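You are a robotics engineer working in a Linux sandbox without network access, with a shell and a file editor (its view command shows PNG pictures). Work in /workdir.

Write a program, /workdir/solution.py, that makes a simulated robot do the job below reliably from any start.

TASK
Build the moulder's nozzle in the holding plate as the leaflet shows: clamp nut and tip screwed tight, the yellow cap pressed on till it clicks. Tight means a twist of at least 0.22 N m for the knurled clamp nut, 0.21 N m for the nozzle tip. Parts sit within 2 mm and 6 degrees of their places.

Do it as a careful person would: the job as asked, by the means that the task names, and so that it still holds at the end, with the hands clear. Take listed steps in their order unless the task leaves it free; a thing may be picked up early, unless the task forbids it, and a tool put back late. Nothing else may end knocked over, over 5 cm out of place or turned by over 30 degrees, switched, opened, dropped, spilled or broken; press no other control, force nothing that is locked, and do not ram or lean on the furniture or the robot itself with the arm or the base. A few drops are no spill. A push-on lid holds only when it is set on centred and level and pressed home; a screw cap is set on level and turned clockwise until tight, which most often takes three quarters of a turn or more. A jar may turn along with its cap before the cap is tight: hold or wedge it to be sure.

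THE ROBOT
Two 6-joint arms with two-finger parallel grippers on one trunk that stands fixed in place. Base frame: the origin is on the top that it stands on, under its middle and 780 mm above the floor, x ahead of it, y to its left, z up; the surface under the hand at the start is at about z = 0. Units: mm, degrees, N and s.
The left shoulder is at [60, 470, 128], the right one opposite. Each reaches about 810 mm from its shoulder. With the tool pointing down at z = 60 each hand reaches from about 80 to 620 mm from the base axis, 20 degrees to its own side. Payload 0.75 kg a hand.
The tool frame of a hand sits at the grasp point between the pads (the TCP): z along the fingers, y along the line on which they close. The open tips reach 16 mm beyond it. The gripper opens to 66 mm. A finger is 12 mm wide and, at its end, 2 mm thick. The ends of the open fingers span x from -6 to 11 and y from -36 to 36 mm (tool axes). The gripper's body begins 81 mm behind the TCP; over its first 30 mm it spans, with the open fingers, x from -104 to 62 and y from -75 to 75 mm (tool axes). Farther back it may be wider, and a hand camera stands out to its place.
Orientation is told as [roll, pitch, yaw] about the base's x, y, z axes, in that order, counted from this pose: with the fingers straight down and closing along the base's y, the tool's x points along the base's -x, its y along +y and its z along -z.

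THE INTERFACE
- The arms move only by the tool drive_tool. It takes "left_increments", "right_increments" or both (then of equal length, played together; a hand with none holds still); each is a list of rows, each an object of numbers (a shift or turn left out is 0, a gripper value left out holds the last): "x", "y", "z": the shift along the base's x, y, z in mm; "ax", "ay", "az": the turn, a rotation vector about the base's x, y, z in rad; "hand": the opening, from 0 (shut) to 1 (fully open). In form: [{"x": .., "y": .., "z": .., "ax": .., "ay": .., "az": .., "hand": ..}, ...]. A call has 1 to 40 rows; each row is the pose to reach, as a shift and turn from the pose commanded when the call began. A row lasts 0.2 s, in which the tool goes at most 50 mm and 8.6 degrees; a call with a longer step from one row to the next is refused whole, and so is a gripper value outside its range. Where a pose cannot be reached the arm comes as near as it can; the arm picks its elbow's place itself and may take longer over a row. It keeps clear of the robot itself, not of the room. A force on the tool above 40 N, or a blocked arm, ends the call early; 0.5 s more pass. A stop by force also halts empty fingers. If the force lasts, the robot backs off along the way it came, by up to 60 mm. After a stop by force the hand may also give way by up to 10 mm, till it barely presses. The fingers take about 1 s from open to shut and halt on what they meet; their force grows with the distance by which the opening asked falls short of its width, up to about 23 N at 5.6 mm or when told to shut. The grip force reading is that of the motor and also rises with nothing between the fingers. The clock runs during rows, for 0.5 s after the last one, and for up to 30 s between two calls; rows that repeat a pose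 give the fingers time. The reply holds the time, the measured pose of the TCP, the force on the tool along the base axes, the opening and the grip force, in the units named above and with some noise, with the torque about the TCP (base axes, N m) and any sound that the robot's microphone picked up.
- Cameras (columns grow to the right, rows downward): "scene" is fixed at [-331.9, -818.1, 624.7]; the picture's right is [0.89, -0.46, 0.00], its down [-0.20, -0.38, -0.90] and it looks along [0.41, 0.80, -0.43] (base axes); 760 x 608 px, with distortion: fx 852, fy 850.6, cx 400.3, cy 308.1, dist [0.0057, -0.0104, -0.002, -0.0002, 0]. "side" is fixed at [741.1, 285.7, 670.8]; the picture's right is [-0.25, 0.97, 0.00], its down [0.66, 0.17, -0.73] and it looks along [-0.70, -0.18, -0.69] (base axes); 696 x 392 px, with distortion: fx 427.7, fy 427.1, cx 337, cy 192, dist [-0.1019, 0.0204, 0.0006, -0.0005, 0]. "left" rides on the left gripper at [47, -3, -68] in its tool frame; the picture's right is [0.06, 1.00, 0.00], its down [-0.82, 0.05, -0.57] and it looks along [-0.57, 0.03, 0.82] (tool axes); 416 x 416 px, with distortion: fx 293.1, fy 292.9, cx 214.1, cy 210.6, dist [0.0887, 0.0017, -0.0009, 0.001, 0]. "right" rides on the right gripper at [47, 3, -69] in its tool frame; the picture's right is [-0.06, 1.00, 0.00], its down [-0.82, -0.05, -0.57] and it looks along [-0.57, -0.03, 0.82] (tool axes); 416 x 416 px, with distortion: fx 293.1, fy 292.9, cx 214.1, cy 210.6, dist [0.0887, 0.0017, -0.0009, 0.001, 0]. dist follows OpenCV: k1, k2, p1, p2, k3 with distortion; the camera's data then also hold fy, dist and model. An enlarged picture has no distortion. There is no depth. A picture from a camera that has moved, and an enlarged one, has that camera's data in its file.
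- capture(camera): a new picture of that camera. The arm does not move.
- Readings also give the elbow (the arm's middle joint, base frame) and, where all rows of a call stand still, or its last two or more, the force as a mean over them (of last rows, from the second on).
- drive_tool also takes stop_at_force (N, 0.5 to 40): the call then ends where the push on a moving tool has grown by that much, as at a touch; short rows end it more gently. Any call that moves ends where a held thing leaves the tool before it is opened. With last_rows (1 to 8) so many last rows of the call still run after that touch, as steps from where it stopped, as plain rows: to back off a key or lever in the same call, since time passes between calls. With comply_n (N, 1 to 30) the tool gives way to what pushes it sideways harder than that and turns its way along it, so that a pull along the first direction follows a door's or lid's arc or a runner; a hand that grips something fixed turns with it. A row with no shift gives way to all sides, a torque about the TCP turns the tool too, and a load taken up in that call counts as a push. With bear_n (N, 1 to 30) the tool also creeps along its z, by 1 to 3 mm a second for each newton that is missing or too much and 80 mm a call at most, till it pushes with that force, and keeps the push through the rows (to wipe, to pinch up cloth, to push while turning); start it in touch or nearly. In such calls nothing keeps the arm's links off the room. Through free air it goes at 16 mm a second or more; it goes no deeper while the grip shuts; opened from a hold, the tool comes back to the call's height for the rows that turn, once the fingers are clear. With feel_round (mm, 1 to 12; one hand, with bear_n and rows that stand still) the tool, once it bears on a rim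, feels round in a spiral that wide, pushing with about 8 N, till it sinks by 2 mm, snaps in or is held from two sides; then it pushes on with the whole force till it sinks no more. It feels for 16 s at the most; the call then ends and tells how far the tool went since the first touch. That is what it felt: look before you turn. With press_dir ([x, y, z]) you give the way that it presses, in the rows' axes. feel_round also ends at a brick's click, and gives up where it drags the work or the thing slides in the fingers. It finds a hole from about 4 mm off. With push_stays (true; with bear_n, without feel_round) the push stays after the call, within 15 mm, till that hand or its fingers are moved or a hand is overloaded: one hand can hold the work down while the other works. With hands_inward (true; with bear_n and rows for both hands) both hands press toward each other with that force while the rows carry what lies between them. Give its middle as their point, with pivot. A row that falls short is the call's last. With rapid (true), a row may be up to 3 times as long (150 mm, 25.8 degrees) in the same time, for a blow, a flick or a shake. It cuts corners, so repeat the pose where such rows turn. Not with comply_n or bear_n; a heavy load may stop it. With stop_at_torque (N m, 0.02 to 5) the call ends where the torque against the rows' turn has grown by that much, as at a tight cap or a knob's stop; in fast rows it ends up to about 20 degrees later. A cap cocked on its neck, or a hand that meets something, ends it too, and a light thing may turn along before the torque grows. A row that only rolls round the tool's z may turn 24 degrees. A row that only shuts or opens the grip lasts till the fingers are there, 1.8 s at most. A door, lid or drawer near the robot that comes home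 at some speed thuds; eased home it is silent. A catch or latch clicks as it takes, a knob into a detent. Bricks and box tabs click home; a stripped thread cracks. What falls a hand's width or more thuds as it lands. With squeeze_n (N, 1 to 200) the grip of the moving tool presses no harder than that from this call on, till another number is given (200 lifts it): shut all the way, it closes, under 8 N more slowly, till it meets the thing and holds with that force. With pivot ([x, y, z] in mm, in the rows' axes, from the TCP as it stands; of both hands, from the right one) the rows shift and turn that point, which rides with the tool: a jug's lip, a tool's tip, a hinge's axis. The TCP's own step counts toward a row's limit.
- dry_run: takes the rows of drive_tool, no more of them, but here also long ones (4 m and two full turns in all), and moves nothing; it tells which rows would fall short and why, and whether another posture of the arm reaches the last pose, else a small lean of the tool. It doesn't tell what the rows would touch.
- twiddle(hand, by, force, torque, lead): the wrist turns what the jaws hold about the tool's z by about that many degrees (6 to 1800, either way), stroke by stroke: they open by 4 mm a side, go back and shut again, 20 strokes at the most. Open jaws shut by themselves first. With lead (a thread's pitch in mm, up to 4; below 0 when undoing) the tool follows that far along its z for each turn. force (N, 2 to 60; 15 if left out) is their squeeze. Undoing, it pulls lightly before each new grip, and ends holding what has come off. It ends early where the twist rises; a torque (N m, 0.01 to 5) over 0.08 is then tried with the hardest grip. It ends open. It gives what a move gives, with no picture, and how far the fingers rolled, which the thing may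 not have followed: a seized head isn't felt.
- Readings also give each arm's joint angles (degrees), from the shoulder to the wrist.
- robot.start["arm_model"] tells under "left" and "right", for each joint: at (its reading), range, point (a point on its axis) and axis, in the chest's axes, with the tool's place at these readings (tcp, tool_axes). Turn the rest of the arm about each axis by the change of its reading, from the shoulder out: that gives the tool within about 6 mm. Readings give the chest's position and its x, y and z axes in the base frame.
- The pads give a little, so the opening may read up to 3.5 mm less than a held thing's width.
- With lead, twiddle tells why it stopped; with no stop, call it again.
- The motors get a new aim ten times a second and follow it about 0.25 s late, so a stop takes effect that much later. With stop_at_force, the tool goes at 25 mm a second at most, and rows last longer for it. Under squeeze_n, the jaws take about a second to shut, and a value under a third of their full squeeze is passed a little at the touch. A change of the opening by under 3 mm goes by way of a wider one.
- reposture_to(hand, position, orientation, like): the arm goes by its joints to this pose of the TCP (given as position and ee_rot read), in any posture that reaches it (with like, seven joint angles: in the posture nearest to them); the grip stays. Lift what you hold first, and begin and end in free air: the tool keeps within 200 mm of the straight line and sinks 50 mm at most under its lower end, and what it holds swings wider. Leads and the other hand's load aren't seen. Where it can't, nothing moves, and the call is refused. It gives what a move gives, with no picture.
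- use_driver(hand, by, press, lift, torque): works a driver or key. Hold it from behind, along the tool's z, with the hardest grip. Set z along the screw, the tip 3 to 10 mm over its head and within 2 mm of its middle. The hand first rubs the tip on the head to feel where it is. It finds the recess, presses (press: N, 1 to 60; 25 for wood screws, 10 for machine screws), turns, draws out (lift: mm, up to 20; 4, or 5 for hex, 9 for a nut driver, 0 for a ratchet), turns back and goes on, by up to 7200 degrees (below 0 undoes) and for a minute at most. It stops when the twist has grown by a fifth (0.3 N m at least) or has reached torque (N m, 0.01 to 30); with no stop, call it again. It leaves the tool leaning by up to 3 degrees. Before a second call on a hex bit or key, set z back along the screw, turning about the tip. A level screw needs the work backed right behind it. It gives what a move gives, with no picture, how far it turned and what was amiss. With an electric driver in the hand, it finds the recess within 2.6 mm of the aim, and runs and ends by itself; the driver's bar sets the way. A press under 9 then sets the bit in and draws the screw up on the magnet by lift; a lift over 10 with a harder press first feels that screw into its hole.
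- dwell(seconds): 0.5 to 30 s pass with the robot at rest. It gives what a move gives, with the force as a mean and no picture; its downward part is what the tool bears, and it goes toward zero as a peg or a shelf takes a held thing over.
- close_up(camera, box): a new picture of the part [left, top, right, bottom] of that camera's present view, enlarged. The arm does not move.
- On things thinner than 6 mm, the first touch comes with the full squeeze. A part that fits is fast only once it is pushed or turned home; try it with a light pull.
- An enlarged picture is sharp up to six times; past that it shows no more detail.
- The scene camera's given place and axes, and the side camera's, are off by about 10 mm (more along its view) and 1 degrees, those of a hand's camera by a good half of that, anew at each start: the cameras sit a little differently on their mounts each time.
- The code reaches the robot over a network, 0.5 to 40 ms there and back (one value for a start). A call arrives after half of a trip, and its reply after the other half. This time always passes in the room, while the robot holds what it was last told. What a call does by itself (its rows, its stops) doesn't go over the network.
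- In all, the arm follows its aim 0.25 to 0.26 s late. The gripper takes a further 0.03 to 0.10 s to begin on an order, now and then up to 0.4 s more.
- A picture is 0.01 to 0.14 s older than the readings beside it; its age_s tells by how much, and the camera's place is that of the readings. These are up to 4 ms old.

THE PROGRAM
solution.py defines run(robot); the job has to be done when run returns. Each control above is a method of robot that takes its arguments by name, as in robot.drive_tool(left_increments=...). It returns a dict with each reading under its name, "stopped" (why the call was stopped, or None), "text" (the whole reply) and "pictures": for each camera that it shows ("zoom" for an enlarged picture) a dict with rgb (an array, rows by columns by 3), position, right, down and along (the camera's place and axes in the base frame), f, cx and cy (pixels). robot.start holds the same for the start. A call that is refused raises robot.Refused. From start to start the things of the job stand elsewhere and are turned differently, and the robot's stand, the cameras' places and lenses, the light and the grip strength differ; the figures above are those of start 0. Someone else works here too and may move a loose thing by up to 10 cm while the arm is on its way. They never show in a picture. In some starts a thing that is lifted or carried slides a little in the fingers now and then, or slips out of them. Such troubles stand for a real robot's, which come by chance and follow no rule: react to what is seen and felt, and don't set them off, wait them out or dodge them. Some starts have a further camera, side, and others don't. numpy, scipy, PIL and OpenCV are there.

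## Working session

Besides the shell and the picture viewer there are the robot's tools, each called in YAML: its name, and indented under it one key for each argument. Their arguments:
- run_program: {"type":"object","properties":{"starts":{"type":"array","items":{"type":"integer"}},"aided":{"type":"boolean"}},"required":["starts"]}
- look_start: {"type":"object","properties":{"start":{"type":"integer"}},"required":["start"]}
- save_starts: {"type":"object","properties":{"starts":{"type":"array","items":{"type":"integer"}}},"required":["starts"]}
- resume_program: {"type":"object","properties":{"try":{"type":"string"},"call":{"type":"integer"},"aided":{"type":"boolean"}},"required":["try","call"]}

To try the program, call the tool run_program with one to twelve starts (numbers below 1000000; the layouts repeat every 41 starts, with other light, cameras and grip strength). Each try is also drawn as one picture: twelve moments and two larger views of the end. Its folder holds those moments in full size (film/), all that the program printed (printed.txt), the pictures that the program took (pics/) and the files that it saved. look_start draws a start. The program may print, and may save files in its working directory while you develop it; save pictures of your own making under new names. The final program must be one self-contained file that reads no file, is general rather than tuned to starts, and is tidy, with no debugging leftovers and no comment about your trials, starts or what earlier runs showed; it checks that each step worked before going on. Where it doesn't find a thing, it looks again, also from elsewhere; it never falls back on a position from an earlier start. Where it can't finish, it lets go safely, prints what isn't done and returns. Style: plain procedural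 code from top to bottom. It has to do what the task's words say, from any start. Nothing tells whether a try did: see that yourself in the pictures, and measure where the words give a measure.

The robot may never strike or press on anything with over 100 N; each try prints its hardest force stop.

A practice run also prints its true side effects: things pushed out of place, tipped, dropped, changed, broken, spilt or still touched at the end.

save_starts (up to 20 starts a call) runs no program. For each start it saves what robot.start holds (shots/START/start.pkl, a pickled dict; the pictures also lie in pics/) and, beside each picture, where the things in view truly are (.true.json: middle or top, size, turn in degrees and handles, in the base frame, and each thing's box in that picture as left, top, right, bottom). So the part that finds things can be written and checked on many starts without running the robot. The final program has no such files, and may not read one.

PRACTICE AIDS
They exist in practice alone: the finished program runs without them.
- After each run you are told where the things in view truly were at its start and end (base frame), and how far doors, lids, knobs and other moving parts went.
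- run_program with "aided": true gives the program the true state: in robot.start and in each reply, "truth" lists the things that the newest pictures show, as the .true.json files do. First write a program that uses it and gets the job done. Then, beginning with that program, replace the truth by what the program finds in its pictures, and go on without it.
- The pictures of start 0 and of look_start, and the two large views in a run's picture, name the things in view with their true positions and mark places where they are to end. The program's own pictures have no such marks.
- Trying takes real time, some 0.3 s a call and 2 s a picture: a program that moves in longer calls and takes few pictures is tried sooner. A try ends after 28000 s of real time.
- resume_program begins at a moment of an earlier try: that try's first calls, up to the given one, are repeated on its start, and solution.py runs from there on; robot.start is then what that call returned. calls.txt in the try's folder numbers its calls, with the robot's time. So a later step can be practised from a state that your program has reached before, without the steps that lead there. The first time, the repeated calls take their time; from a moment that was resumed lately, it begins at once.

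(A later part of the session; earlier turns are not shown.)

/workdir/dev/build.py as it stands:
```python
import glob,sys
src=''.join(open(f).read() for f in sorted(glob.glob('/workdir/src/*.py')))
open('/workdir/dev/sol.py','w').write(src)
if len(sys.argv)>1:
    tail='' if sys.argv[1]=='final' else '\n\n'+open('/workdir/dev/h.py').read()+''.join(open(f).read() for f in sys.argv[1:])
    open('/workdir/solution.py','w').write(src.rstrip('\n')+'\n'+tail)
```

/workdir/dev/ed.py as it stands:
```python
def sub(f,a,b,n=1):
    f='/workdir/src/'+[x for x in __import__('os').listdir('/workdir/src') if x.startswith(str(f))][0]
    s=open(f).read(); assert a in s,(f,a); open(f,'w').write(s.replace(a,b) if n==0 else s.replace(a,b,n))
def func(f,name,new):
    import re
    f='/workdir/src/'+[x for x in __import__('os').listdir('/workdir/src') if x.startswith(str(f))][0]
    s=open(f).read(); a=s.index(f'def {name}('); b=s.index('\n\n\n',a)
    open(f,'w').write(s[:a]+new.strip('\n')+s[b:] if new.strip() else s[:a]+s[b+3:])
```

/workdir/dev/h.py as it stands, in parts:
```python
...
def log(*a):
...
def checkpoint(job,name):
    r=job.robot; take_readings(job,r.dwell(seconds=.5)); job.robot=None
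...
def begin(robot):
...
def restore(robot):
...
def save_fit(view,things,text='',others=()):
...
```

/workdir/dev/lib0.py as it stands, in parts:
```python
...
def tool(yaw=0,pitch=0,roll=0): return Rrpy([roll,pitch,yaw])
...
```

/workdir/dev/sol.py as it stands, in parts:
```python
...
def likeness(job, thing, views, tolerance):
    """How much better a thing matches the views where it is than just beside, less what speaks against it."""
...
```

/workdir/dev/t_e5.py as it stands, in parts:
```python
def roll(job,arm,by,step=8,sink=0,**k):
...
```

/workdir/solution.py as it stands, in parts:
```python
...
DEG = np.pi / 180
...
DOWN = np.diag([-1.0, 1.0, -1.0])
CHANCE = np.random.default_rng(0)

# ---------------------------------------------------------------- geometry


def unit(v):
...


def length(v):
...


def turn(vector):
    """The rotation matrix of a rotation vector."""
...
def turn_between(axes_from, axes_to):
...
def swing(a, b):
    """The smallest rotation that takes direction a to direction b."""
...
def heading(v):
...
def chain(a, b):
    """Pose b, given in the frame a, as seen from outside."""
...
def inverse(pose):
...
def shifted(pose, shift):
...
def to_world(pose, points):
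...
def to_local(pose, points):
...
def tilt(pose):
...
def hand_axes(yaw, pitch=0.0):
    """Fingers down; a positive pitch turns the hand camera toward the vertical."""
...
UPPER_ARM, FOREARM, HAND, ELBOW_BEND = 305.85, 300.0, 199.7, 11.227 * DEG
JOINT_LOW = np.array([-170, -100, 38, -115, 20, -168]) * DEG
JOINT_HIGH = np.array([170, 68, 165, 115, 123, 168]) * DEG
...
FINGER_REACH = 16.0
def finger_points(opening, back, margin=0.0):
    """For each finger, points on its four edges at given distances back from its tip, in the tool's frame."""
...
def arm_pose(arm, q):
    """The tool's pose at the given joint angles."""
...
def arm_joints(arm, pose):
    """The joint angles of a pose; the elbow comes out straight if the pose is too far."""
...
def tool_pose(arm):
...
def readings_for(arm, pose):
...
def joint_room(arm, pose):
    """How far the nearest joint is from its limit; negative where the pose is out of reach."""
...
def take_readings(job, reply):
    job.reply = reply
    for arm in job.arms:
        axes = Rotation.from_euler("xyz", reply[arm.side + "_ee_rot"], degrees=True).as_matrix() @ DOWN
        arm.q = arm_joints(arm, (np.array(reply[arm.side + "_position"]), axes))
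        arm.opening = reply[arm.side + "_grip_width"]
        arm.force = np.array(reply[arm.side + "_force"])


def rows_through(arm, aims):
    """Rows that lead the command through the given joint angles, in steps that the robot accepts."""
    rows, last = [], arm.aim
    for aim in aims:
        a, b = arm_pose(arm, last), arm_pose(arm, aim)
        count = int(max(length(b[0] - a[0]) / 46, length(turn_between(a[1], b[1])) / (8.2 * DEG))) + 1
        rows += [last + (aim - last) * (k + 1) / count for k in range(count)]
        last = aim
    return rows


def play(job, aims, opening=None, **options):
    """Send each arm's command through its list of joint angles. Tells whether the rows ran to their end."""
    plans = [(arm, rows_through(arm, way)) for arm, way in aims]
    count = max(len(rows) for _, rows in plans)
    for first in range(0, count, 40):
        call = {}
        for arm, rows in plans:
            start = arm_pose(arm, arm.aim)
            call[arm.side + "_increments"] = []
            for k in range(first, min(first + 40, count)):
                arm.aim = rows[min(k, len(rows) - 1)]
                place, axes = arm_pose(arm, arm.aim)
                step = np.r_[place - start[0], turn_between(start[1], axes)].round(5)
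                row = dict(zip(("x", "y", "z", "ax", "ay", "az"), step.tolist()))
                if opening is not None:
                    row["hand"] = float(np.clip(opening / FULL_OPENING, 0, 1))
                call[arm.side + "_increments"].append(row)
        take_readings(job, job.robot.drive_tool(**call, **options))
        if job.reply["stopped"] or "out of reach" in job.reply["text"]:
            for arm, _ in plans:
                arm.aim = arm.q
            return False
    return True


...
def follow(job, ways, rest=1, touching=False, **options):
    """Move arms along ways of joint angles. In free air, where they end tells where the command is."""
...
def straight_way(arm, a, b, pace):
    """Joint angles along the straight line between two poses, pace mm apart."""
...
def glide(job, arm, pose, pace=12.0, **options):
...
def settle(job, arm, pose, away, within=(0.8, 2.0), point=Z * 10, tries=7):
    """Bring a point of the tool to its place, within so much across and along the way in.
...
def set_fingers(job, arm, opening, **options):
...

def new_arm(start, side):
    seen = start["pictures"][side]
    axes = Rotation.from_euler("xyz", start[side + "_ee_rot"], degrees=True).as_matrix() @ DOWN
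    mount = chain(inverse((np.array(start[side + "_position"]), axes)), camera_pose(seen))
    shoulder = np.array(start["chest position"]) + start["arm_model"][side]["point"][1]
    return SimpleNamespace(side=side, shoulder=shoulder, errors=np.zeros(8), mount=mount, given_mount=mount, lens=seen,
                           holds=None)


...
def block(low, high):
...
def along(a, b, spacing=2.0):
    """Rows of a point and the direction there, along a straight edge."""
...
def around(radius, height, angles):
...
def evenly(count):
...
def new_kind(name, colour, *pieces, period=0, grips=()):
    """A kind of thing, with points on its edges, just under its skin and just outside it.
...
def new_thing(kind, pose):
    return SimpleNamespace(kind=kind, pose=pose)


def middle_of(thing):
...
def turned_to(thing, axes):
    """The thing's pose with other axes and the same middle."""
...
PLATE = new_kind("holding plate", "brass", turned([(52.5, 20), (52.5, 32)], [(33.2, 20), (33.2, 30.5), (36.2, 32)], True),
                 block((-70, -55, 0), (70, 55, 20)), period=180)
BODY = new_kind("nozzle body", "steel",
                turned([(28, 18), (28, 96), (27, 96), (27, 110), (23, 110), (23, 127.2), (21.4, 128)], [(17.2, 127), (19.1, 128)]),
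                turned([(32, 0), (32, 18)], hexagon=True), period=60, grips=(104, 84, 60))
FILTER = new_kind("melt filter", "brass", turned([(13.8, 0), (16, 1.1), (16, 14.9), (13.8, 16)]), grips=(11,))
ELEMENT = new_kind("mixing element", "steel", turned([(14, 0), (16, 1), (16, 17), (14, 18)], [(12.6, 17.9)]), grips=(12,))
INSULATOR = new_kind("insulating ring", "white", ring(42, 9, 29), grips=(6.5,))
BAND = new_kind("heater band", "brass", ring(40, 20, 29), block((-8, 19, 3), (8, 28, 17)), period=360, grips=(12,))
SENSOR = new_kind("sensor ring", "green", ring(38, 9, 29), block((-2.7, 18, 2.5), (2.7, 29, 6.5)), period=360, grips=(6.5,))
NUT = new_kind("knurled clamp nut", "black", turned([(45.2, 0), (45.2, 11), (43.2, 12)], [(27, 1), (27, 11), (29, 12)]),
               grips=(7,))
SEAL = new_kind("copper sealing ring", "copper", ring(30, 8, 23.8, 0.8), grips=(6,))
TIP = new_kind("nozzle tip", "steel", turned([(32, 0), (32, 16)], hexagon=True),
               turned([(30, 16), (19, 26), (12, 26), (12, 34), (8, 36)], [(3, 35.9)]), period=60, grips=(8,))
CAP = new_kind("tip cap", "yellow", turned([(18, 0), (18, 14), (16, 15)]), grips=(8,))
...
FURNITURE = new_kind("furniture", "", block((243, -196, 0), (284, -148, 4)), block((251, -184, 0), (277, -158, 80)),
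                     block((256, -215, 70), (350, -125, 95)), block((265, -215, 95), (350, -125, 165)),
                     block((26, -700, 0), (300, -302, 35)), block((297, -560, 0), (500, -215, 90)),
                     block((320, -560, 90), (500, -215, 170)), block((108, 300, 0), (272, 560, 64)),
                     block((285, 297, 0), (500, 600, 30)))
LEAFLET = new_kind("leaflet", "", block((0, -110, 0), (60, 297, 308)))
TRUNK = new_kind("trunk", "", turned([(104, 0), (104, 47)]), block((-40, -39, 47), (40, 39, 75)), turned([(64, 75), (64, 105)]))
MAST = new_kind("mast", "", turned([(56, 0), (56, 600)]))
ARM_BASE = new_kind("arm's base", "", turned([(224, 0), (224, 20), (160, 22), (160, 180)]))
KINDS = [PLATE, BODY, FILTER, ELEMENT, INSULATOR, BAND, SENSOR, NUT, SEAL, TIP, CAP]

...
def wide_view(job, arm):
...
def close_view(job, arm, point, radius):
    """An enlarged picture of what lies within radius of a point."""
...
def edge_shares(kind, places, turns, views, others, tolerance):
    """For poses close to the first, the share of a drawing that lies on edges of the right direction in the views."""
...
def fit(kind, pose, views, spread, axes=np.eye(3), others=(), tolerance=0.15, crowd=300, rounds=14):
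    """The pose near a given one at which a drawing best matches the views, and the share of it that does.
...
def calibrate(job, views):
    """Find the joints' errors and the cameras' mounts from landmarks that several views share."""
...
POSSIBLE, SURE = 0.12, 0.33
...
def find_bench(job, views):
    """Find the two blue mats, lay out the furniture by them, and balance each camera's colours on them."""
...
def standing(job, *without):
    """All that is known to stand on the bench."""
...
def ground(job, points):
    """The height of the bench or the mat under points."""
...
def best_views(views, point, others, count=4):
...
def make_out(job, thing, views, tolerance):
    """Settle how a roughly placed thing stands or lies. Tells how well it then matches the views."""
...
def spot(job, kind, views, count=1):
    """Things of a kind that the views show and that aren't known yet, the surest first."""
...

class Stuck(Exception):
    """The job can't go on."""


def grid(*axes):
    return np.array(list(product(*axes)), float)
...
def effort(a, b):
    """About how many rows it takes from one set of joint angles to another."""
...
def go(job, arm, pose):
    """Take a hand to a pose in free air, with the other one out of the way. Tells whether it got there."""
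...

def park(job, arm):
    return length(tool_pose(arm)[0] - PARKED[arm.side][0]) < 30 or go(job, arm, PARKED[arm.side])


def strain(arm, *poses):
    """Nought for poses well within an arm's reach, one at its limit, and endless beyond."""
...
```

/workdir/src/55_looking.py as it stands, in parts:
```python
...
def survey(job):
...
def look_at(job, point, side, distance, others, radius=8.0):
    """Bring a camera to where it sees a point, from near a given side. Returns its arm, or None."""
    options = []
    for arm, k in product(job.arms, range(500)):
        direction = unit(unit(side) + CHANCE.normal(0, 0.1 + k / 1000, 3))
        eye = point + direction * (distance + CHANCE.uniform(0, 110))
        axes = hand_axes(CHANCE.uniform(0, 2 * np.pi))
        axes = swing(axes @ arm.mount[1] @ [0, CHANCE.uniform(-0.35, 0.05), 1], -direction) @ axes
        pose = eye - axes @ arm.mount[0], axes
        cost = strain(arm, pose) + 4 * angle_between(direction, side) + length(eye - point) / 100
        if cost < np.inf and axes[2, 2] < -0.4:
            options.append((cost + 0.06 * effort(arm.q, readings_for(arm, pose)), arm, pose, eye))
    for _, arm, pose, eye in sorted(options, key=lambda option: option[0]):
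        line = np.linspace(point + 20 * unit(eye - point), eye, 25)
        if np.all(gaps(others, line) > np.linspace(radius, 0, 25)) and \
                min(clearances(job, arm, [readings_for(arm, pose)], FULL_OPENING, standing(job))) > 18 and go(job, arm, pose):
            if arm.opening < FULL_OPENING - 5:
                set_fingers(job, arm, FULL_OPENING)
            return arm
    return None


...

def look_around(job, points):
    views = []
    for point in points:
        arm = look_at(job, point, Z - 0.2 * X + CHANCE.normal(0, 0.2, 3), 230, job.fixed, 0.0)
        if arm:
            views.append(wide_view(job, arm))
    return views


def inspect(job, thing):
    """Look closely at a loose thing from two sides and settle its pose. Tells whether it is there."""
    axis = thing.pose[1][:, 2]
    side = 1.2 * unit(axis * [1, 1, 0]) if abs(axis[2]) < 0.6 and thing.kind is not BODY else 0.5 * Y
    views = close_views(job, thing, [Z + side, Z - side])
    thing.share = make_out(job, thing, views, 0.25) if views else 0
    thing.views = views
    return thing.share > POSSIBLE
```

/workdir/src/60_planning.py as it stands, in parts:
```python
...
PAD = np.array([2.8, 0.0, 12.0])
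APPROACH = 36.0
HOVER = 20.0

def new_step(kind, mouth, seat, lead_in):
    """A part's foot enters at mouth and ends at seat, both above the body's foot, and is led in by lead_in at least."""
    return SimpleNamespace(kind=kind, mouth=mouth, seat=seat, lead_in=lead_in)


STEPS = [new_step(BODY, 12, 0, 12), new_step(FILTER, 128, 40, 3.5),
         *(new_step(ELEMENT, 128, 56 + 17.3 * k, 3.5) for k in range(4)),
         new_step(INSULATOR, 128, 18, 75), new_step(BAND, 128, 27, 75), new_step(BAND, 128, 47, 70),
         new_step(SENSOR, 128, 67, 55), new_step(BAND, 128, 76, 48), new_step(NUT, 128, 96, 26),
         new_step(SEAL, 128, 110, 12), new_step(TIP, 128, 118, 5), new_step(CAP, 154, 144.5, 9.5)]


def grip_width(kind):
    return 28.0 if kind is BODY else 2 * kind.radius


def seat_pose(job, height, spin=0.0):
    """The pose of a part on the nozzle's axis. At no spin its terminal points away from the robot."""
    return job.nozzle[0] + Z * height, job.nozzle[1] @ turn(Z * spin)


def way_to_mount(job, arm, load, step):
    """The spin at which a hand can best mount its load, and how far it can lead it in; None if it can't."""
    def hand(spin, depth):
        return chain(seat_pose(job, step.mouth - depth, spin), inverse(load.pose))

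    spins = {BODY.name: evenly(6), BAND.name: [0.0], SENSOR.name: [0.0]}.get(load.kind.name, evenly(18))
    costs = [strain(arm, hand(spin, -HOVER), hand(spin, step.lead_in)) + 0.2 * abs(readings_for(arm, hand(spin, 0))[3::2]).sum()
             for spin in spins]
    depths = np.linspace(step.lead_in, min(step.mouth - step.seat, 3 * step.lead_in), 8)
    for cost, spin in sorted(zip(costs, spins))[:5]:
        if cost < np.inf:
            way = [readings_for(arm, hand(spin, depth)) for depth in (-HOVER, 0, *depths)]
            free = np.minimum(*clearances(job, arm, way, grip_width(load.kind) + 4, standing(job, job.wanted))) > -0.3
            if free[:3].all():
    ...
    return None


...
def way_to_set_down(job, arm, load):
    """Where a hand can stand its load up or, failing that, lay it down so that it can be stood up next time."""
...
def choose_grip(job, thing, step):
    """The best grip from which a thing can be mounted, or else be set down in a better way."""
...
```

View /workdir/dev/a.png

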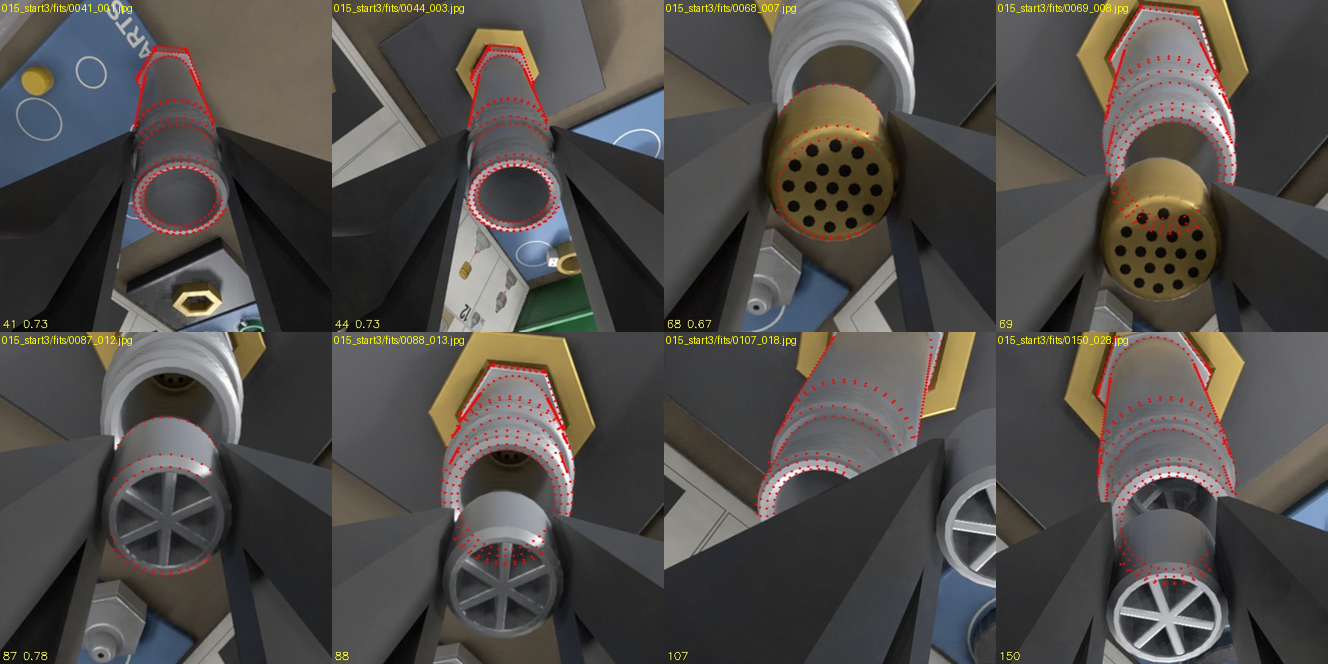

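```bash
cd /workdir/dev && python3 - <<'E'
from ed import *
sub(10,"[-170, -100, 38,","[-170, -100, 30,")
sub(10,'''# ---------------------------------------------------------------- geometry
''','''
class Setback(Exception):
    """A step didn't work, but may be tried again."""


class Stuck(Exception):
    """The job can't go on."""


# ---------------------------------------------------------------- geometry
''')
sub(10,'''        arm.force = np.array(reply[arm.side + "_force"])
''','''        arm.twist = reply[arm.side + "_torque"][2]
''')
sub(10,'''    job.reply = reply
''','''    job.reply = reply
    job.heard += str(reply.get("heard", ""))
''')
sub(10,"def rows_through(arm, aims):","def rows_through(arm, aims, pace):")
sub(10,"/ (8.2 * DEG))) + 1","/ (8.2 * DEG)) / pace) + 1")
sub(10,"rows_through(arm, way))",'rows_through(arm, way, 2.5 if options.get("rapid") else 1))')
sub(10,'''        if job.reply["stopped"] or "out of reach" in job.reply["text"]:
            for arm, _ in plans:
                arm.aim = arm.q
            return False
    return True
''','''        stopped = job.reply["stopped"] or "out of reach" in job.reply["text"]
        for arm, _ in plans:
            if stopped or "bear_n" in options:
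                arm.aim = arm.q
            if arm.holds and arm.opening < 8:
                job.last_seen, arm.holds = tool_pose(arm)[0], None
                raise Setback("it slipped out of the fingers")
        if stopped:
            return False
    return True
''')
sub(10,'''def new_arm(''','''def roll(job, arm, angle, sink=0.0, **options):
    """Turn the wrist clockwise, as seen from behind the hand."""
    last = arm_joints(arm, shifted(arm_pose(arm, arm.aim), -sink * Z)) + np.eye(6)[5] * angle
    count = int(abs(angle) / (20 * DEG if options.get("rapid") else 8.1 * DEG)) + 2
    return play(job, [(arm, np.linspace(arm.aim, last, count + 1)[1:])], **options)


def press_down(job, arm, force, rows=6):
    play(job, [(arm, [arm.aim] * rows)], bear_n=force, press_dir=[0, 0, -1])


def new_arm(''')
sub(15,"[(17.2, 127), (19.1, 128)]),","\n                       [(17.2, 40), (17.2, 127), (19.1, 128)]),")
sub(15,"(21.4, 128)], \n","(21.4, 128)],\n")
sub(15,"return SimpleNamespace(kind=kind, pose=pose)","return SimpleNamespace(kind=kind, pose=pose, share=0.0)")
sub(50,'''class Stuck(Exception):
    """The job can't go on."""


''','')
sub(50,'''def park(job''','''def reach(job, arm, pose):
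    if not go(job, arm, pose):
        raise Setback("the hand didn't get to its place")


def park(job''')
sub(55,"0.1 + k / 1000","k / 900")
sub(55,'''    thing.views = views
''','')
func(55,'look_around','''
def look_around(job, points):
    """Wide views of points from high enough to pass over things that aren't known yet."""
    views, known = [], job.fixed
    job.fixed = known + [new_thing(UNKNOWN, (0 * Z, np.eye(3)))]
    for point in points:
        arm = look_at(job, point, Z - 0.2 * X + CHANCE.normal(0, 0.2, 3), 230, known, 0.0)
        if arm:
            views.append(wide_view(job, arm))
    job.fixed = known
    return views
''')
sub(15,'''KINDS = [''','''UNKNOWN = new_kind("room for unknown things", "", block((30, -330, 0), (400, 400, 120)))
KINDS = [''')
s=open('/workdir/src/55_looking.py').read()
s+='''def forget(job, thing):
    job.last_seen = middle_of(thing)
    job.loose = [other for other in job.loose if other is not thing]
    job.doubtful = [other for other in job.doubtful if other is not thing]


def take_stock(job, views):
    """Strike off the things that the views show to be gone, and look in them for those that are missing."""
    for thing in job.loose:
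        seeing = best_views(views, middle_of(thing), standing(job, thing))
        if len(seeing) > 1 and make_out(job, thing, seeing, 0.5) < POSSIBLE:
            forget(job, thing)
    job.doubtful = []
    for kind in KINDS:
        missing = sum(other is kind for other in job.needed) - sum(thing.kind is kind for thing in job.loose)
        if missing > 0:
            found = spot(job, kind, views, missing)
            job.loose, job.doubtful = job.loose + found[:missing], job.doubtful + found[missing:]


def put_upright(job, thing):
    """Take a thing that seems nearly upright to stand squarely on the bench."""
    if tilt(thing.pose) < min(10, 150 / thing.kind.size + 2) * DEG:
        place, axes = turned_to(thing, swing(thing.pose[1][:, 2], Z) @ thing.pose[1])
        above = place[2] - ground(job, place)
        thing.pose = place - Z * above * (abs(above) < 4), axes


def locate(job, kind):
    """A loose thing of a kind. If none is known, look around where one was last seen, then all over the bench."""
    for search in range(5):
        if search == 1:
            take_stock(job, look_around(job, job.last_seen * [1, 1, 0] + around(60, 10, evenly(4))))
        elif search:
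            sweep = [(x, y * way, 10) for x, way in ((220, 1), (80, -1), (-90, 1)) for y in range(-300, 301, 120)]
            take_stock(job, look_around(job, to_world(job.mats.pose, sweep + CHANCE.uniform(-30, 30, 3) * [1, 1, 0])))
        for thing in sorted((thing for thing in job.loose + job.doubtful if thing.kind is kind),
                            key=lambda thing: tilt(thing.pose) / 4 - thing.share + CHANCE.uniform(0, 0.1 * job.setbacks)):
            forget(job, thing)
            job.loose.append(thing)
            if (thing.share > 0.25 and tilt(thing.pose) < 10 * DEG) or inspect(job, thing):
                put_upright(job, thing)
                return thing
            forget(job, thing)
    raise Stuck(f"the {kind.name} can't be found")


'''
open('/workdir/src/55_looking.py','w').write(s)
s=open('/workdir/src/60_planning.py').read(); a=s.index('def new_step'); b=s.index('def grip_width')
s=s[:a]+'''def new_step(kind, mouth, seat, lead_in):
    """A part's foot enters at mouth and comes to rest at seat, both above the body's foot. Past lead_in it can't catch."""
    return SimpleNamespace(kind=kind, mouth=mouth, seat=seat, lead_in=lead_in)


STEPS = [new_step(BODY, 12, 0, 7), new_step(FILTER, 128, 40, 4.5),
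         *(new_step(ELEMENT, 128, 56 + 17.3 * k, 5) for k in range(4)),
         new_step(INSULATOR, 128, 18, 42), new_step(BAND, 128, 27, 42), new_step(BAND, 128, 47, 42),
         new_step(SENSOR, 128, 67, 42), new_step(BAND, 128, 76, 42), new_step(NUT, 128, 102, 22),
         new_step(SEAL, 128, 110, 9), new_step(TIP, 128, 124, -1), new_step(CAP, 154, 145.5, 4.5)]


'''+s[b:]
open('/workdir/src/60_planning.py','w').write(s)
sub(60,"depths = np.linspace(step.lead_in, min(step.mouth - step.seat, 3 * step.lead_in), 8)","depths = np.linspace(step.lead_in + 2.5, min(step.mouth - step.seat, 2.5 * step.lead_in + 7), 12)")
sub(15,'''(13.8, 16)]), grips=(11,))''','''(13.8, 16)]), grips=(12.5,))''')
sub(15,'''(12.6, 17.9)]), grips=(12,))''','''(12.6, 17.9)]), grips=(14,))''')
E
cat > ../src/70_handling.py <<'E'
# ---------------------------------------------------------------- handling the parts


def load_pose(arm):
    return chain(tool_pose(arm), arm.holds.pose)


def see_load(job, arm):
    """Settle from a picture how the load sits in the fingers; it may have slid or swung about the pads."""
    kind = arm.holds.kind
    view = close_view(job, arm, to_world(load_pose(arm), kind.middle), kind.size + 12)
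    least = 0.42
    for k, angle in enumerate(np.array([0, 0, 10, -10, 22, -22, 36, -36, 52, -52, 70, -70]) * DEG):
        pose = chain(view.tool, chain((PAD - turn(Y * angle) @ PAD, turn(Y * angle)), arm.holds.pose))
        if k:
            pose, _ = fit(kind, pose, [view], (4, 1.5, 4, 4, 7, 12), view.tool[1], tolerance=0.5, rounds=8)
        pose, share = fit(kind, pose, [view], (1.5, 1, 1.5, 2, 4, 6), view.tool[1], tolerance=0.12)
        if k == 0 or share > best[0] + 0.03:
            best = share, pose
        if best[0] > least - 0.01 * k:
            break
    DBG(view, [new_thing(kind, best[1])], f"load {best[0]:.2f} k{k}", chain(inverse(view.tool), best[1])[0] - arm.holds.pose[0], turn_between(arm.holds.pose[1], chain(inverse(view.tool), best[1])[1]) / DEG, arm.opening)
    if best[0] < 0.2:
        raise Setback("it can't be made out in the fingers")
    arm.holds.pose = chain(inverse(view.tool), best[1])


def pick_up(job, thing, grip):
    arm, kind, back = grip.arm, thing.kind, -grip.pose[1][:, 2]
    set_fingers(job, arm, grip.opening)
    reach(job, arm, shifted(grip.pose, APPROACH * back))
    view = close_view(job, arm, middle_of(thing), kind.size + 14)
    expected = chain(grip.pose, grip.load.pose)
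    spread = (2.5, 2.5, 0.5, 0, 0, 4 * (kind.period > 0)) if tilt(expected) < DEG else (1.5, 1.5, 0.7, 0.7, 0.7, 1)
    pose, share = fit(kind, expected, [view], spread, others=standing(job, thing))
    DBG(view, [new_thing(kind, pose)], f"pick {share:.2f}", pose[0] - expected[0], others=standing(job, thing))
    thing.share = 0.0
    if share < 0.28:
        raise Setback("it isn't where it was seen")
    hand = chain(pose, inverse(grip.load.pose))
    glide(job, arm, hand, 6)
    settle(job, arm, hand, 12 * back, (1.3, 1.5), tries=4)
    DBG("grip miss", to_local(hand, tool_pose(arm)[0]))
    if length(tool_pose(arm)[0] - hand[0]) < 4:
        set_fingers(job, arm, 0, squeeze_n=200)
    if not -5 < arm.opening - grip_width(kind) < 3:
        DBG("opening", arm.opening)
        set_fingers(job, arm, grip.opening)
        glide(job, arm, shifted(hand, APPROACH * back))
        raise Setback("the fingers didn't get hold of it")
    place, axes = chain(inverse(tool_pose(arm)), pose)
    arm.holds = new_thing(kind, (place * [1, 0, 1], swing(axes[:, 2], axes[:, 2] * [1, 0, 1]) @ axes))
    forget(job, thing)
    glide(job, arm, shifted(hand, 30 * unit(back + Z)), 8)
    see_load(job, arm)


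def let_go(job, arm):
    """Open the fingers. Returns the thing as it was left."""
    thing = new_thing(arm.holds.kind, load_pose(arm))
    job.last_seen, arm.holds = middle_of(thing), None
    set_fingers(job, arm, grip_width(thing.kind) + 14)
    return thing


def set_down(job, arm):
    way = way_to_set_down(job, arm, arm.holds)
    if not way:
        raise Setback("there is no place to set it down")
    DBG("set down", way.pose[0], tilt(way.pose) / DEG)
    reach(job, arm, shifted(way.hand, HOVER * Z))
    see_load(job, arm)
    hand = chain(way.pose, inverse(arm.holds.pose))
    glide(job, arm, shifted(hand, 8 * Z), 5)
    glide(job, arm, hand, 2.5, touching=True)
    press_down(job, arm, 2)
    job.loose.append(let_go(job, arm))
    job.loose[-1].share = SURE
    glide(job, arm, shifted(hand, -APPROACH * hand[1][:, 2]))


def sight_nozzle(job, view, others=()):
    """Correct the nozzle's place from a view of it. Tells whether the view shows it there."""
    mark = [part for part in job.built if part.kind.name in (PLATE.name, BODY.name, TIP.name)][-1]
    pose, share = fit(mark.kind, mark.pose, [view], (1.2, 1.2, 0.3, 0, 0, 0), others=[*standing(job, mark), *others])
    DBG(view, [new_thing(mark.kind, pose)], f"nozzle {share:.2f}", pose[0] - mark.pose[0], others=[*standing(job, mark), *others])
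    if share > 0.22:
        shift = (pose[0] - mark.pose[0]) * [1, 1, 0]
        job.nozzle = shifted(job.nozzle, shift)
        for part in job.built:
            part.pose = shifted(part.pose, shift)
    return share > 0.22


def mount(job, arm, step, way):
    """Lead the load down the nozzle's axis until it is well on, and let it go."""
    def hand(depth):
        return chain(seat_pose(job, step.mouth - depth, way.spin), inverse(load.pose))

    load = arm.holds
    reach(job, arm, hand(-HOVER))
    for _ in range(3):
        see_load(job, arm)
        view = close_view(job, arm, seat_pose(job, step.mouth - 12)[0], 40)
        if not sight_nozzle(job, view, [new_thing(load.kind, load_pose(arm))]):
            raise Setback("the nozzle isn't where it was")
        if strain(arm, hand(-HOVER / 2), hand(way.depth)) > 1:
            raise Setback("it has turned too far in the fingers")
        width = arm.opening
        follow(job, [(arm, straight_way(arm, tool_pose(arm), hand(-14), 4) + straight_way(arm, hand(-14), hand(-4), 4))])
        ok = settle(job, arm, hand(-4), 10 * Z, point=load.pose[0], tries=5)
        DBG("settled", ok, load_pose(arm)[0] - seat_pose(job, step.mouth)[0], tilt(load_pose(arm)) / DEG)
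        glide(job, arm, hand(way.depth), 3 if way.depth < 30 else 5, touching=True)
        DBG("down", way.depth, load_pose(arm)[0] - seat_pose(job, step.mouth)[0], tilt(load_pose(arm)) / DEG)
        if way.depth < 30:
            press_down(job, arm, 3)
        depth = (seat_pose(job, step.mouth)[0] - load_pose(arm)[0])[2]
        DBG("depth", depth, arm.opening - width)
        if depth > step.lead_in or arm.opening < width - 3:
            let_go(job, arm)
        glide(job, arm, hand(-HOVER))
        if not arm.holds:
            return
    raise Setback("it doesn't go on")


def is_seated(job, kind, seat):
    """Look whether a part sits on the nozzle at its height, and if so count it as built."""
    inside = kind is FILTER or kind is ELEMENT
    point = seat_pose(job, seat + kind.height * (1.0 if inside else 0.5))[0]
    for attempt in range(2):
        side = Z if inside else Z + turn(Z * (1.0 - 2 * attempt)) @ job.nozzle[1][:, 1]
        arm = look_at(job, point, side, 225 - seat if inside else 110 + 1.3 * kind.size, job.built[:2] * inside + job.fixed, 6.0)
        if arm:
            view = close_view(job, arm, point, kind.size + 18)
            spins = np.arange(0, kind.period - 0.1, 12 * DEG) if kind is TIP else [0]
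            sight_nozzle(job, view, [new_thing(kind, seat_pose(job, seat))])
            pose, _ = max((fit(kind, seat_pose(job, seat, spin), [view], (0.5, 0.5, 1, 0.5, 0.5, 5 * (kind.period > 0)),
                               others=standing(job), crowd=150, rounds=10) for spin in spins), key=lambda entry: entry[1])
            part = new_thing(kind, pose)
            share = likeness(job, part, [view], 0.2)
            DBG(view, [part], f"seat {share:.2f}", pose[0] - seat_pose(job, seat)[0], turn_between(job.nozzle[1], pose[1]) / DEG, others=standing(job))
            if share > 0.2 and length(pose[0] - seat_pose(job, seat)[0]) < (5 if inside else 3):
                job.built.append(part)
                return True
    return False


def look_for_caught(job, kind):
    """Take a part that has caught on the nozzle for a loose one."""
    return None


def fit_part(job, step):
    """Fetch a part and put it on the nozzle, by way of standing it up where it can't go on as it is held."""
    job.setbacks = 0
    for _ in range(14):
        arm = next((arm for arm in job.arms if arm.holds), None)
        try:
            if not arm:
                job.wanted = locate(job, step.kind)
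                grip = choose_grip(job, job.wanted, step)
                DBG("WANT", step.kind.name, job.wanted.pose[0], tilt(job.wanted.pose) / DEG, job.wanted.share)
                if not grip:
                    job.wanted.share = 0.0
                    raise Setback("no hand can get at it")
                DBG("grip", grip.arm.side, "lean", 180 - tilt(grip.load.pose) / DEG, grip.load.pose[1][0, 2], "room", grip.room, grip.cost, grip.way.cost)
                arm = grip.arm
                pick_up(job, job.wanted, grip)
            way = way_to_mount(job, arm, arm.holds, step) if job.setbacks % 3 < 2 else None
            if not way:
                set_down(job, arm)
                job.setbacks += job.setbacks % 3 == 2
                continue
            mount(job, arm, step, way)
        except Setback as setback:
            job.setbacks += 1
            print(f"{step.kind.name}: {setback}")
            DBG("SETBACK", setback)
        if arm and not arm.holds and length((job.last_seen - job.nozzle[0])[:2]) < 30 and is_seated(job, step.kind, step.seat):
            return
    raise Stuck(f"the {step.kind.name} can't be put in its place")


E
cat > ../src/80_fastening.py <<'E'
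# ---------------------------------------------------------------- screwing, lining up and pressing

THREAD_PITCH, THREAD_LENGTH = 1.5, 6.0
STROKE = 240 * DEG
TIGHT = 0.42  # N m as read, which includes the wrist's friction


def hand_on_axis(job, height, yaw):
    """The pose of an upright hand on the nozzle's axis, its fingertips at a height above the body's foot."""
    return seat_pose(job, height + FINGER_REACH)[0], hand_axes(yaw)


def come_down(job, arm, pose, opening):
    """Open a hand and lower it over the nozzle to a pose."""
    set_fingers(job, arm, opening)
    reach(job, arm, over_nozzle(job, arm, pose))
    sight_nozzle(job, close_view(job, arm, seat_pose(job, 120)[0], 40))
    pose = np.r_[job.nozzle[0][:2], pose[0][2]], pose[1]
    glide(job, arm, pose, 6)
    settle(job, arm, pose, 10 * Z, (1.0, 1.8), tries=4)
    DBG("came down", tool_pose(arm)[0] - pose[0])


def over_nozzle(job, arm, pose):
    """The pose raised until the fingers are clear of the rings, or as far as the arm reaches."""
    lifts = np.linspace(max(25, job.nozzle[0][2] + 150 - pose[0][2]), 0, 12)
    return shifted(pose, Z * next((lift for lift in lifts if joint_room(arm, shifted(pose, lift * Z)) > 0), 0))


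def screw_down(job, step):
    """Run the last part down its thread, stroke by stroke, and tighten it. Tells whether it got tight."""
    part = job.built[-1]
    arm = min(job.arms, key=lambda arm: length(arm.shoulder - job.nozzle[0]))
    flats = heading(part.pose[1][:, 1]) + evenly(6)
    yaw = min(flats, key=lambda yaw: abs(readings_for(arm, hand_on_axis(job, step.seat, yaw))[5] + 130 * DEG))
    opening, sunk = grip_width(part.kind) + 16, 0.0
    come_down(job, arm, hand_on_axis(job, step.seat + 5, yaw), opening)
    for _ in range(10):
        set_fingers(job, arm, 0, squeeze_n=9)
        DBG("stroke", arm.opening, tool_pose(arm)[0] - hand_on_axis(job, step.seat + 5 - sunk, yaw)[0])
        start = arm.aim[5]
        free = roll(job, arm, STROKE, THREAD_PITCH * STROKE / (2 * np.pi), stop_at_torque=0.13) and arm.twist < 0.16
        DBG(" rolled", free, (arm.q[5] - start) / DEG, arm.twist, arm.opening)
        sunk = min(THREAD_LENGTH, sunk + THREAD_PITCH * (arm.q[5] - start) / (2 * np.pi))
        tight = not free and tighten(job, arm)
        part.pose = seat_pose(job, step.seat - sunk)[0], turn(Z * (start - arm.q[5])) @ part.pose[1]
        set_fingers(job, arm, opening, squeeze_n=200)
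        if tight:
            break
        roll(job, arm, -np.floor((arm.aim[5] + 160 * DEG) / (60 * DEG)) * 60 * DEG, rapid=True)
        pose = hand_on_axis(job, step.seat + 5 - sunk, heading(-tool_pose(arm)[1][:, 0]))
        settle(job, arm, pose, 10 * Z, (1.5, 2.0), tries=4)
    glide(job, arm, over_nozzle(job, arm, tool_pose(arm)))
    return tight


def tighten(job, arm):
    """Turn on in small steps with the hardest grip. Tells whether the twist rose far enough."""
    set_fingers(job, arm, 0, squeeze_n=200)
    twists = [0.0]
    while min(twists[-2:]) < TIGHT and arm.aim[5] < JOINT_HIGH[5] and max(twists[-4:]) > 0.02 * min(len(twists) - 3, 8):
        roll(job, arm, (3 if twists[-1] < TIGHT else 1) * DEG)
        twists.append(arm.twist)
    DBG(" twists", twists)
    roll(job, arm, arm.q[5] - arm.aim[5])
    return min(twists[-2:]) >= TIGHT


def screw_tight(job, step):
    for _ in range(2):
        tight = screw_down(job, step)
        part = job.built.pop()
        if tight and is_seated(job, step.kind, step.seat - THREAD_LENGTH):
            return
        job.built.append(part)
    raise Stuck(f"the {step.kind.name} doesn't screw tight")


def terminal_spin(job, part):
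    """Look at a ring's terminal, from more sides if need be. Tells how far it is turned out of line."""
    ring_only, terminal = (new_kind("", part.kind.colour, piece) for piece in part.kind.pieces)
    views, facing = [], part.pose[1][:, 1]
    for angle in (0, 2.1, -2.1):
        point = middle_of(part)
        arm = look_at(job, point, Z + turn(Z * angle) @ facing, 140, job.fixed)
        if not arm:
            continue
        views.append(close_view(job, arm, point, 50))
        sight_nozzle(job, views[-1])
        others = [new_thing(ring_only, part.pose), *standing(job, part)]
        turns = [turn(Z * spin) @ part.pose[1] for spin in evenly(120)]
        shares = [edge_shares(terminal, part.pose[0][None], axes[None], views, others, 0.6)[0] for axes in turns]
        DBG("terminal", max(shares), np.argmax(shares) * 3, np.sort(shares)[-15])
        if max(shares) > np.sort(shares)[-15] + 0.17 or angle < 0:
            part.pose, share = fit(part.kind, (part.pose[0], turns[np.argmax(shares)]), views, (0.4, 0.4, 0.4, 0, 0, 2),
                                   others=others[1:])
            DBG(views[-1], [part], f"spin {share:.2f} {turn_between(job.nozzle[1], part.pose[1])[2] / DEG:.1f}", others=others[1:])
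            break
    return turn_between(job.nozzle[1], part.pose[1])[2]


def push_terminal(job, part, angle):
    """Turn a ring by an angle: the fingers stand loosely around it, and one of them pushes its terminal along."""
    opening, way = 45.0, np.sign(angle)
    (_, _, low), (half_width, _, high) = part.kind.pieces[1].box
    tips = max(low - 1, high - 8)
    height = part.pose[0][2] - job.nozzle[0][2] + tips
    options = []
    for arm, finger in product(job.arms, (0, 1)):
        edge = finger_points(opening, np.array([high - tips]))[finger, 2 * ((way > 0) != finger)] @ DOWN
        touch = heading(part.pose[1][:, 1]) - way * np.arcsin(half_width / length(edge[:2])) - heading(edge)
        poses = [hand_on_axis(job, height, yaw) for yaw in np.linspace(touch - way * 22 * DEG, touch + angle, 12)]
        options.append((strain(arm, *poses) + 0.02 * abs(edge[0]), arm, poses[0]))
    _, arm, pose = min(options, key=lambda option: option[0])
    come_down(job, arm, pose, opening + 14)
    set_fingers(job, arm, opening)
    roll(job, arm, -angle - way * 22 * DEG)
    DBG("pushed", angle / DEG, arm.twist, arm.opening, tool_pose(arm)[0] - pose[0])
    roll(job, arm, way * 15 * DEG, opening=opening + 14)
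    part.pose = part.pose[0], turn(Z * angle) @ part.pose[1]
    glide(job, arm, over_nozzle(job, arm, tool_pose(arm)))


def line_up(job, parts):
    """Bring the terminals of rings in line with the plate's short axis."""
    for attempt in range(8):
        for part in parts:
            spin = terminal_spin(job, part)
            if abs(spin) > (3 + 0.3 * attempt) * DEG:
                push_terminal(job, part, np.clip(-spin, -120 * DEG, 120 * DEG))
                break
        else:
            return
    print("not done: the terminals aren't quite in line")


def press_cap(job):
    """Press on the cap with the shut fingertips until it clicks."""
    top = to_world(job.built[-1].pose, Z * CAP.height)
    options = []
    for arm, yaw, lean in product(job.arms, evenly(12), np.arange(-30, 31, 10) * DEG):
        axes = hand_axes(yaw, lean)
        pose = top + 5 * Z - axes @ [PAD[0], 0, FINGER_REACH], axes
        options.append((strain(arm, pose, shifted(pose, HOVER * Z)) + 2 * abs(lean) + 0.02 * effort(arm.q, readings_for(arm, pose)), arm, pose))
    _, arm, pose = min(options, key=lambda option: option[0])
    for force in (12, 18, 24, 30):
        if "snap" in job.heard or "click" in job.heard:
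            return
        set_fingers(job, arm, 0)
        reach(job, arm, shifted(pose, HOVER * Z))
        glide(job, arm, pose, 5)
        settle(job, arm, pose, 10 * Z, (1.0, 2.5), tries=4)
        press_down(job, arm, force, 16)
        DBG("pressed", force, job.heard, tool_pose(arm)[0] - pose[0])
        glide(job, arm, shifted(pose, HOVER * Z), 5)
    raise Stuck("the cap doesn't click")


# ---------------------------------------------------------------- the job


def get_ready(job):
    """Calibrate the arms, and find the bench, the parts and the holding plate."""
    views = survey(job)
    if not calibrate(job, views) or not find_bench(job, views):
        raise Stuck("the bench can't be made out")
    views += look_around(job, to_world(job.mats.pose, grid((245,), (-290, -240, -190, -130), (20,))))
    take_stock(job, views)
    DBG(*[f"\n   {t.kind.name} {t.share:.2f} {middle_of(t).round()} {tilt(t.pose) / DEG:.0f}" for t in job.loose + job.doubtful if t.share < .3 or tilt(t.pose) > .1], len(job.loose))
    plate = locate(job, PLATE)
    forget(job, plate)
    job.built.append(plate)
    job.nozzle = plate.pose[0] + 20 * Z, plate.pose[1] @ turn(Z * np.pi * (plate.pose[1][0, 1] < 0))


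def build(job, step):
    job.heard = ""
    fit_part(job, step)
    if (step.kind is BAND or step.kind is SENSOR) and abs(turn_between(job.nozzle[1], job.built[-1].pose[1])[2]) > 3 * DEG:
        line_up(job, job.built[-1:])
    if step.kind is NUT or step.kind is TIP:
        screw_tight(job, step)
    if step.kind is NUT:
        line_up(job, job.built[-2:-6:-1])
    if step.kind is CAP:
        press_cap(job)


def new_job(robot):
    job = SimpleNamespace(robot=robot, arms=[new_arm(robot.start, side) for side in ("left", "right")], heard="", fixed=[],
                          built=[], loose=[], doubtful=[], wanted=None, setbacks=0, last_seen=np.array([280.0, 50, 0]),
                          needed=[PLATE] + [step.kind for step in STEPS])
    take_readings(job, robot.start)
    for arm in job.arms:
        arm.aim = arm.q
    return job


E
cat >> h.py <<'E'
def DBG(*a,others=()):
    if hasattr(a[0],'rgb'): save_fit(a[0],a[1],a[2],others); a=a[2:]
    log(*a)
def relink(job):
    B={k.name:k for k in KINDS}
    for t in job.built+job.loose+job.doubtful+[a.holds for a in job.arms if a.holds]: t.kind=B[t.kind.name]
    job.needed=[B[k.name] for k in job.needed]
    for t in job.fixed:
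        for k in (FURNITURE,LEAFLET,TRUNK,MAST,ARM_BASE):
            if k.name==t.kind.name: t.kind=k
E
cat > t_all.py <<'E'
def run(robot):
    if robot.start['t']>0: job=restore(robot); relink(job)
    else: job=new_job(begin(robot)); get_ready(job)
    try:
        for k in range(len(job.built)-1,min(len(STEPS),UNTIL)):
            job.needed=[s.kind for s in STEPS[k:]]; checkpoint(job,STEPS[k].kind.name)
            build(job,STEPS[k])
        for a in job.arms: park(job,a)
        log('END')
    except Exception as e:
        log(traceback.format_exc()); print('FAILED',repr(e))
E
echo "UNTIL=3" > t_u.py; cd ..; python3 dev/build.py dev/t_all.py dev/t_u.py; python3 -m pyflakes solution.py 2>/dev/null | head; python3 -c "import solution"
```

```text
(no output)
```

```bash
cd /workdir && echo "UNTIL=15" > dev/t_u.py; python3 dev/build.py dev/t_all.py dev/t_u.py
```

```text
(no output)
```

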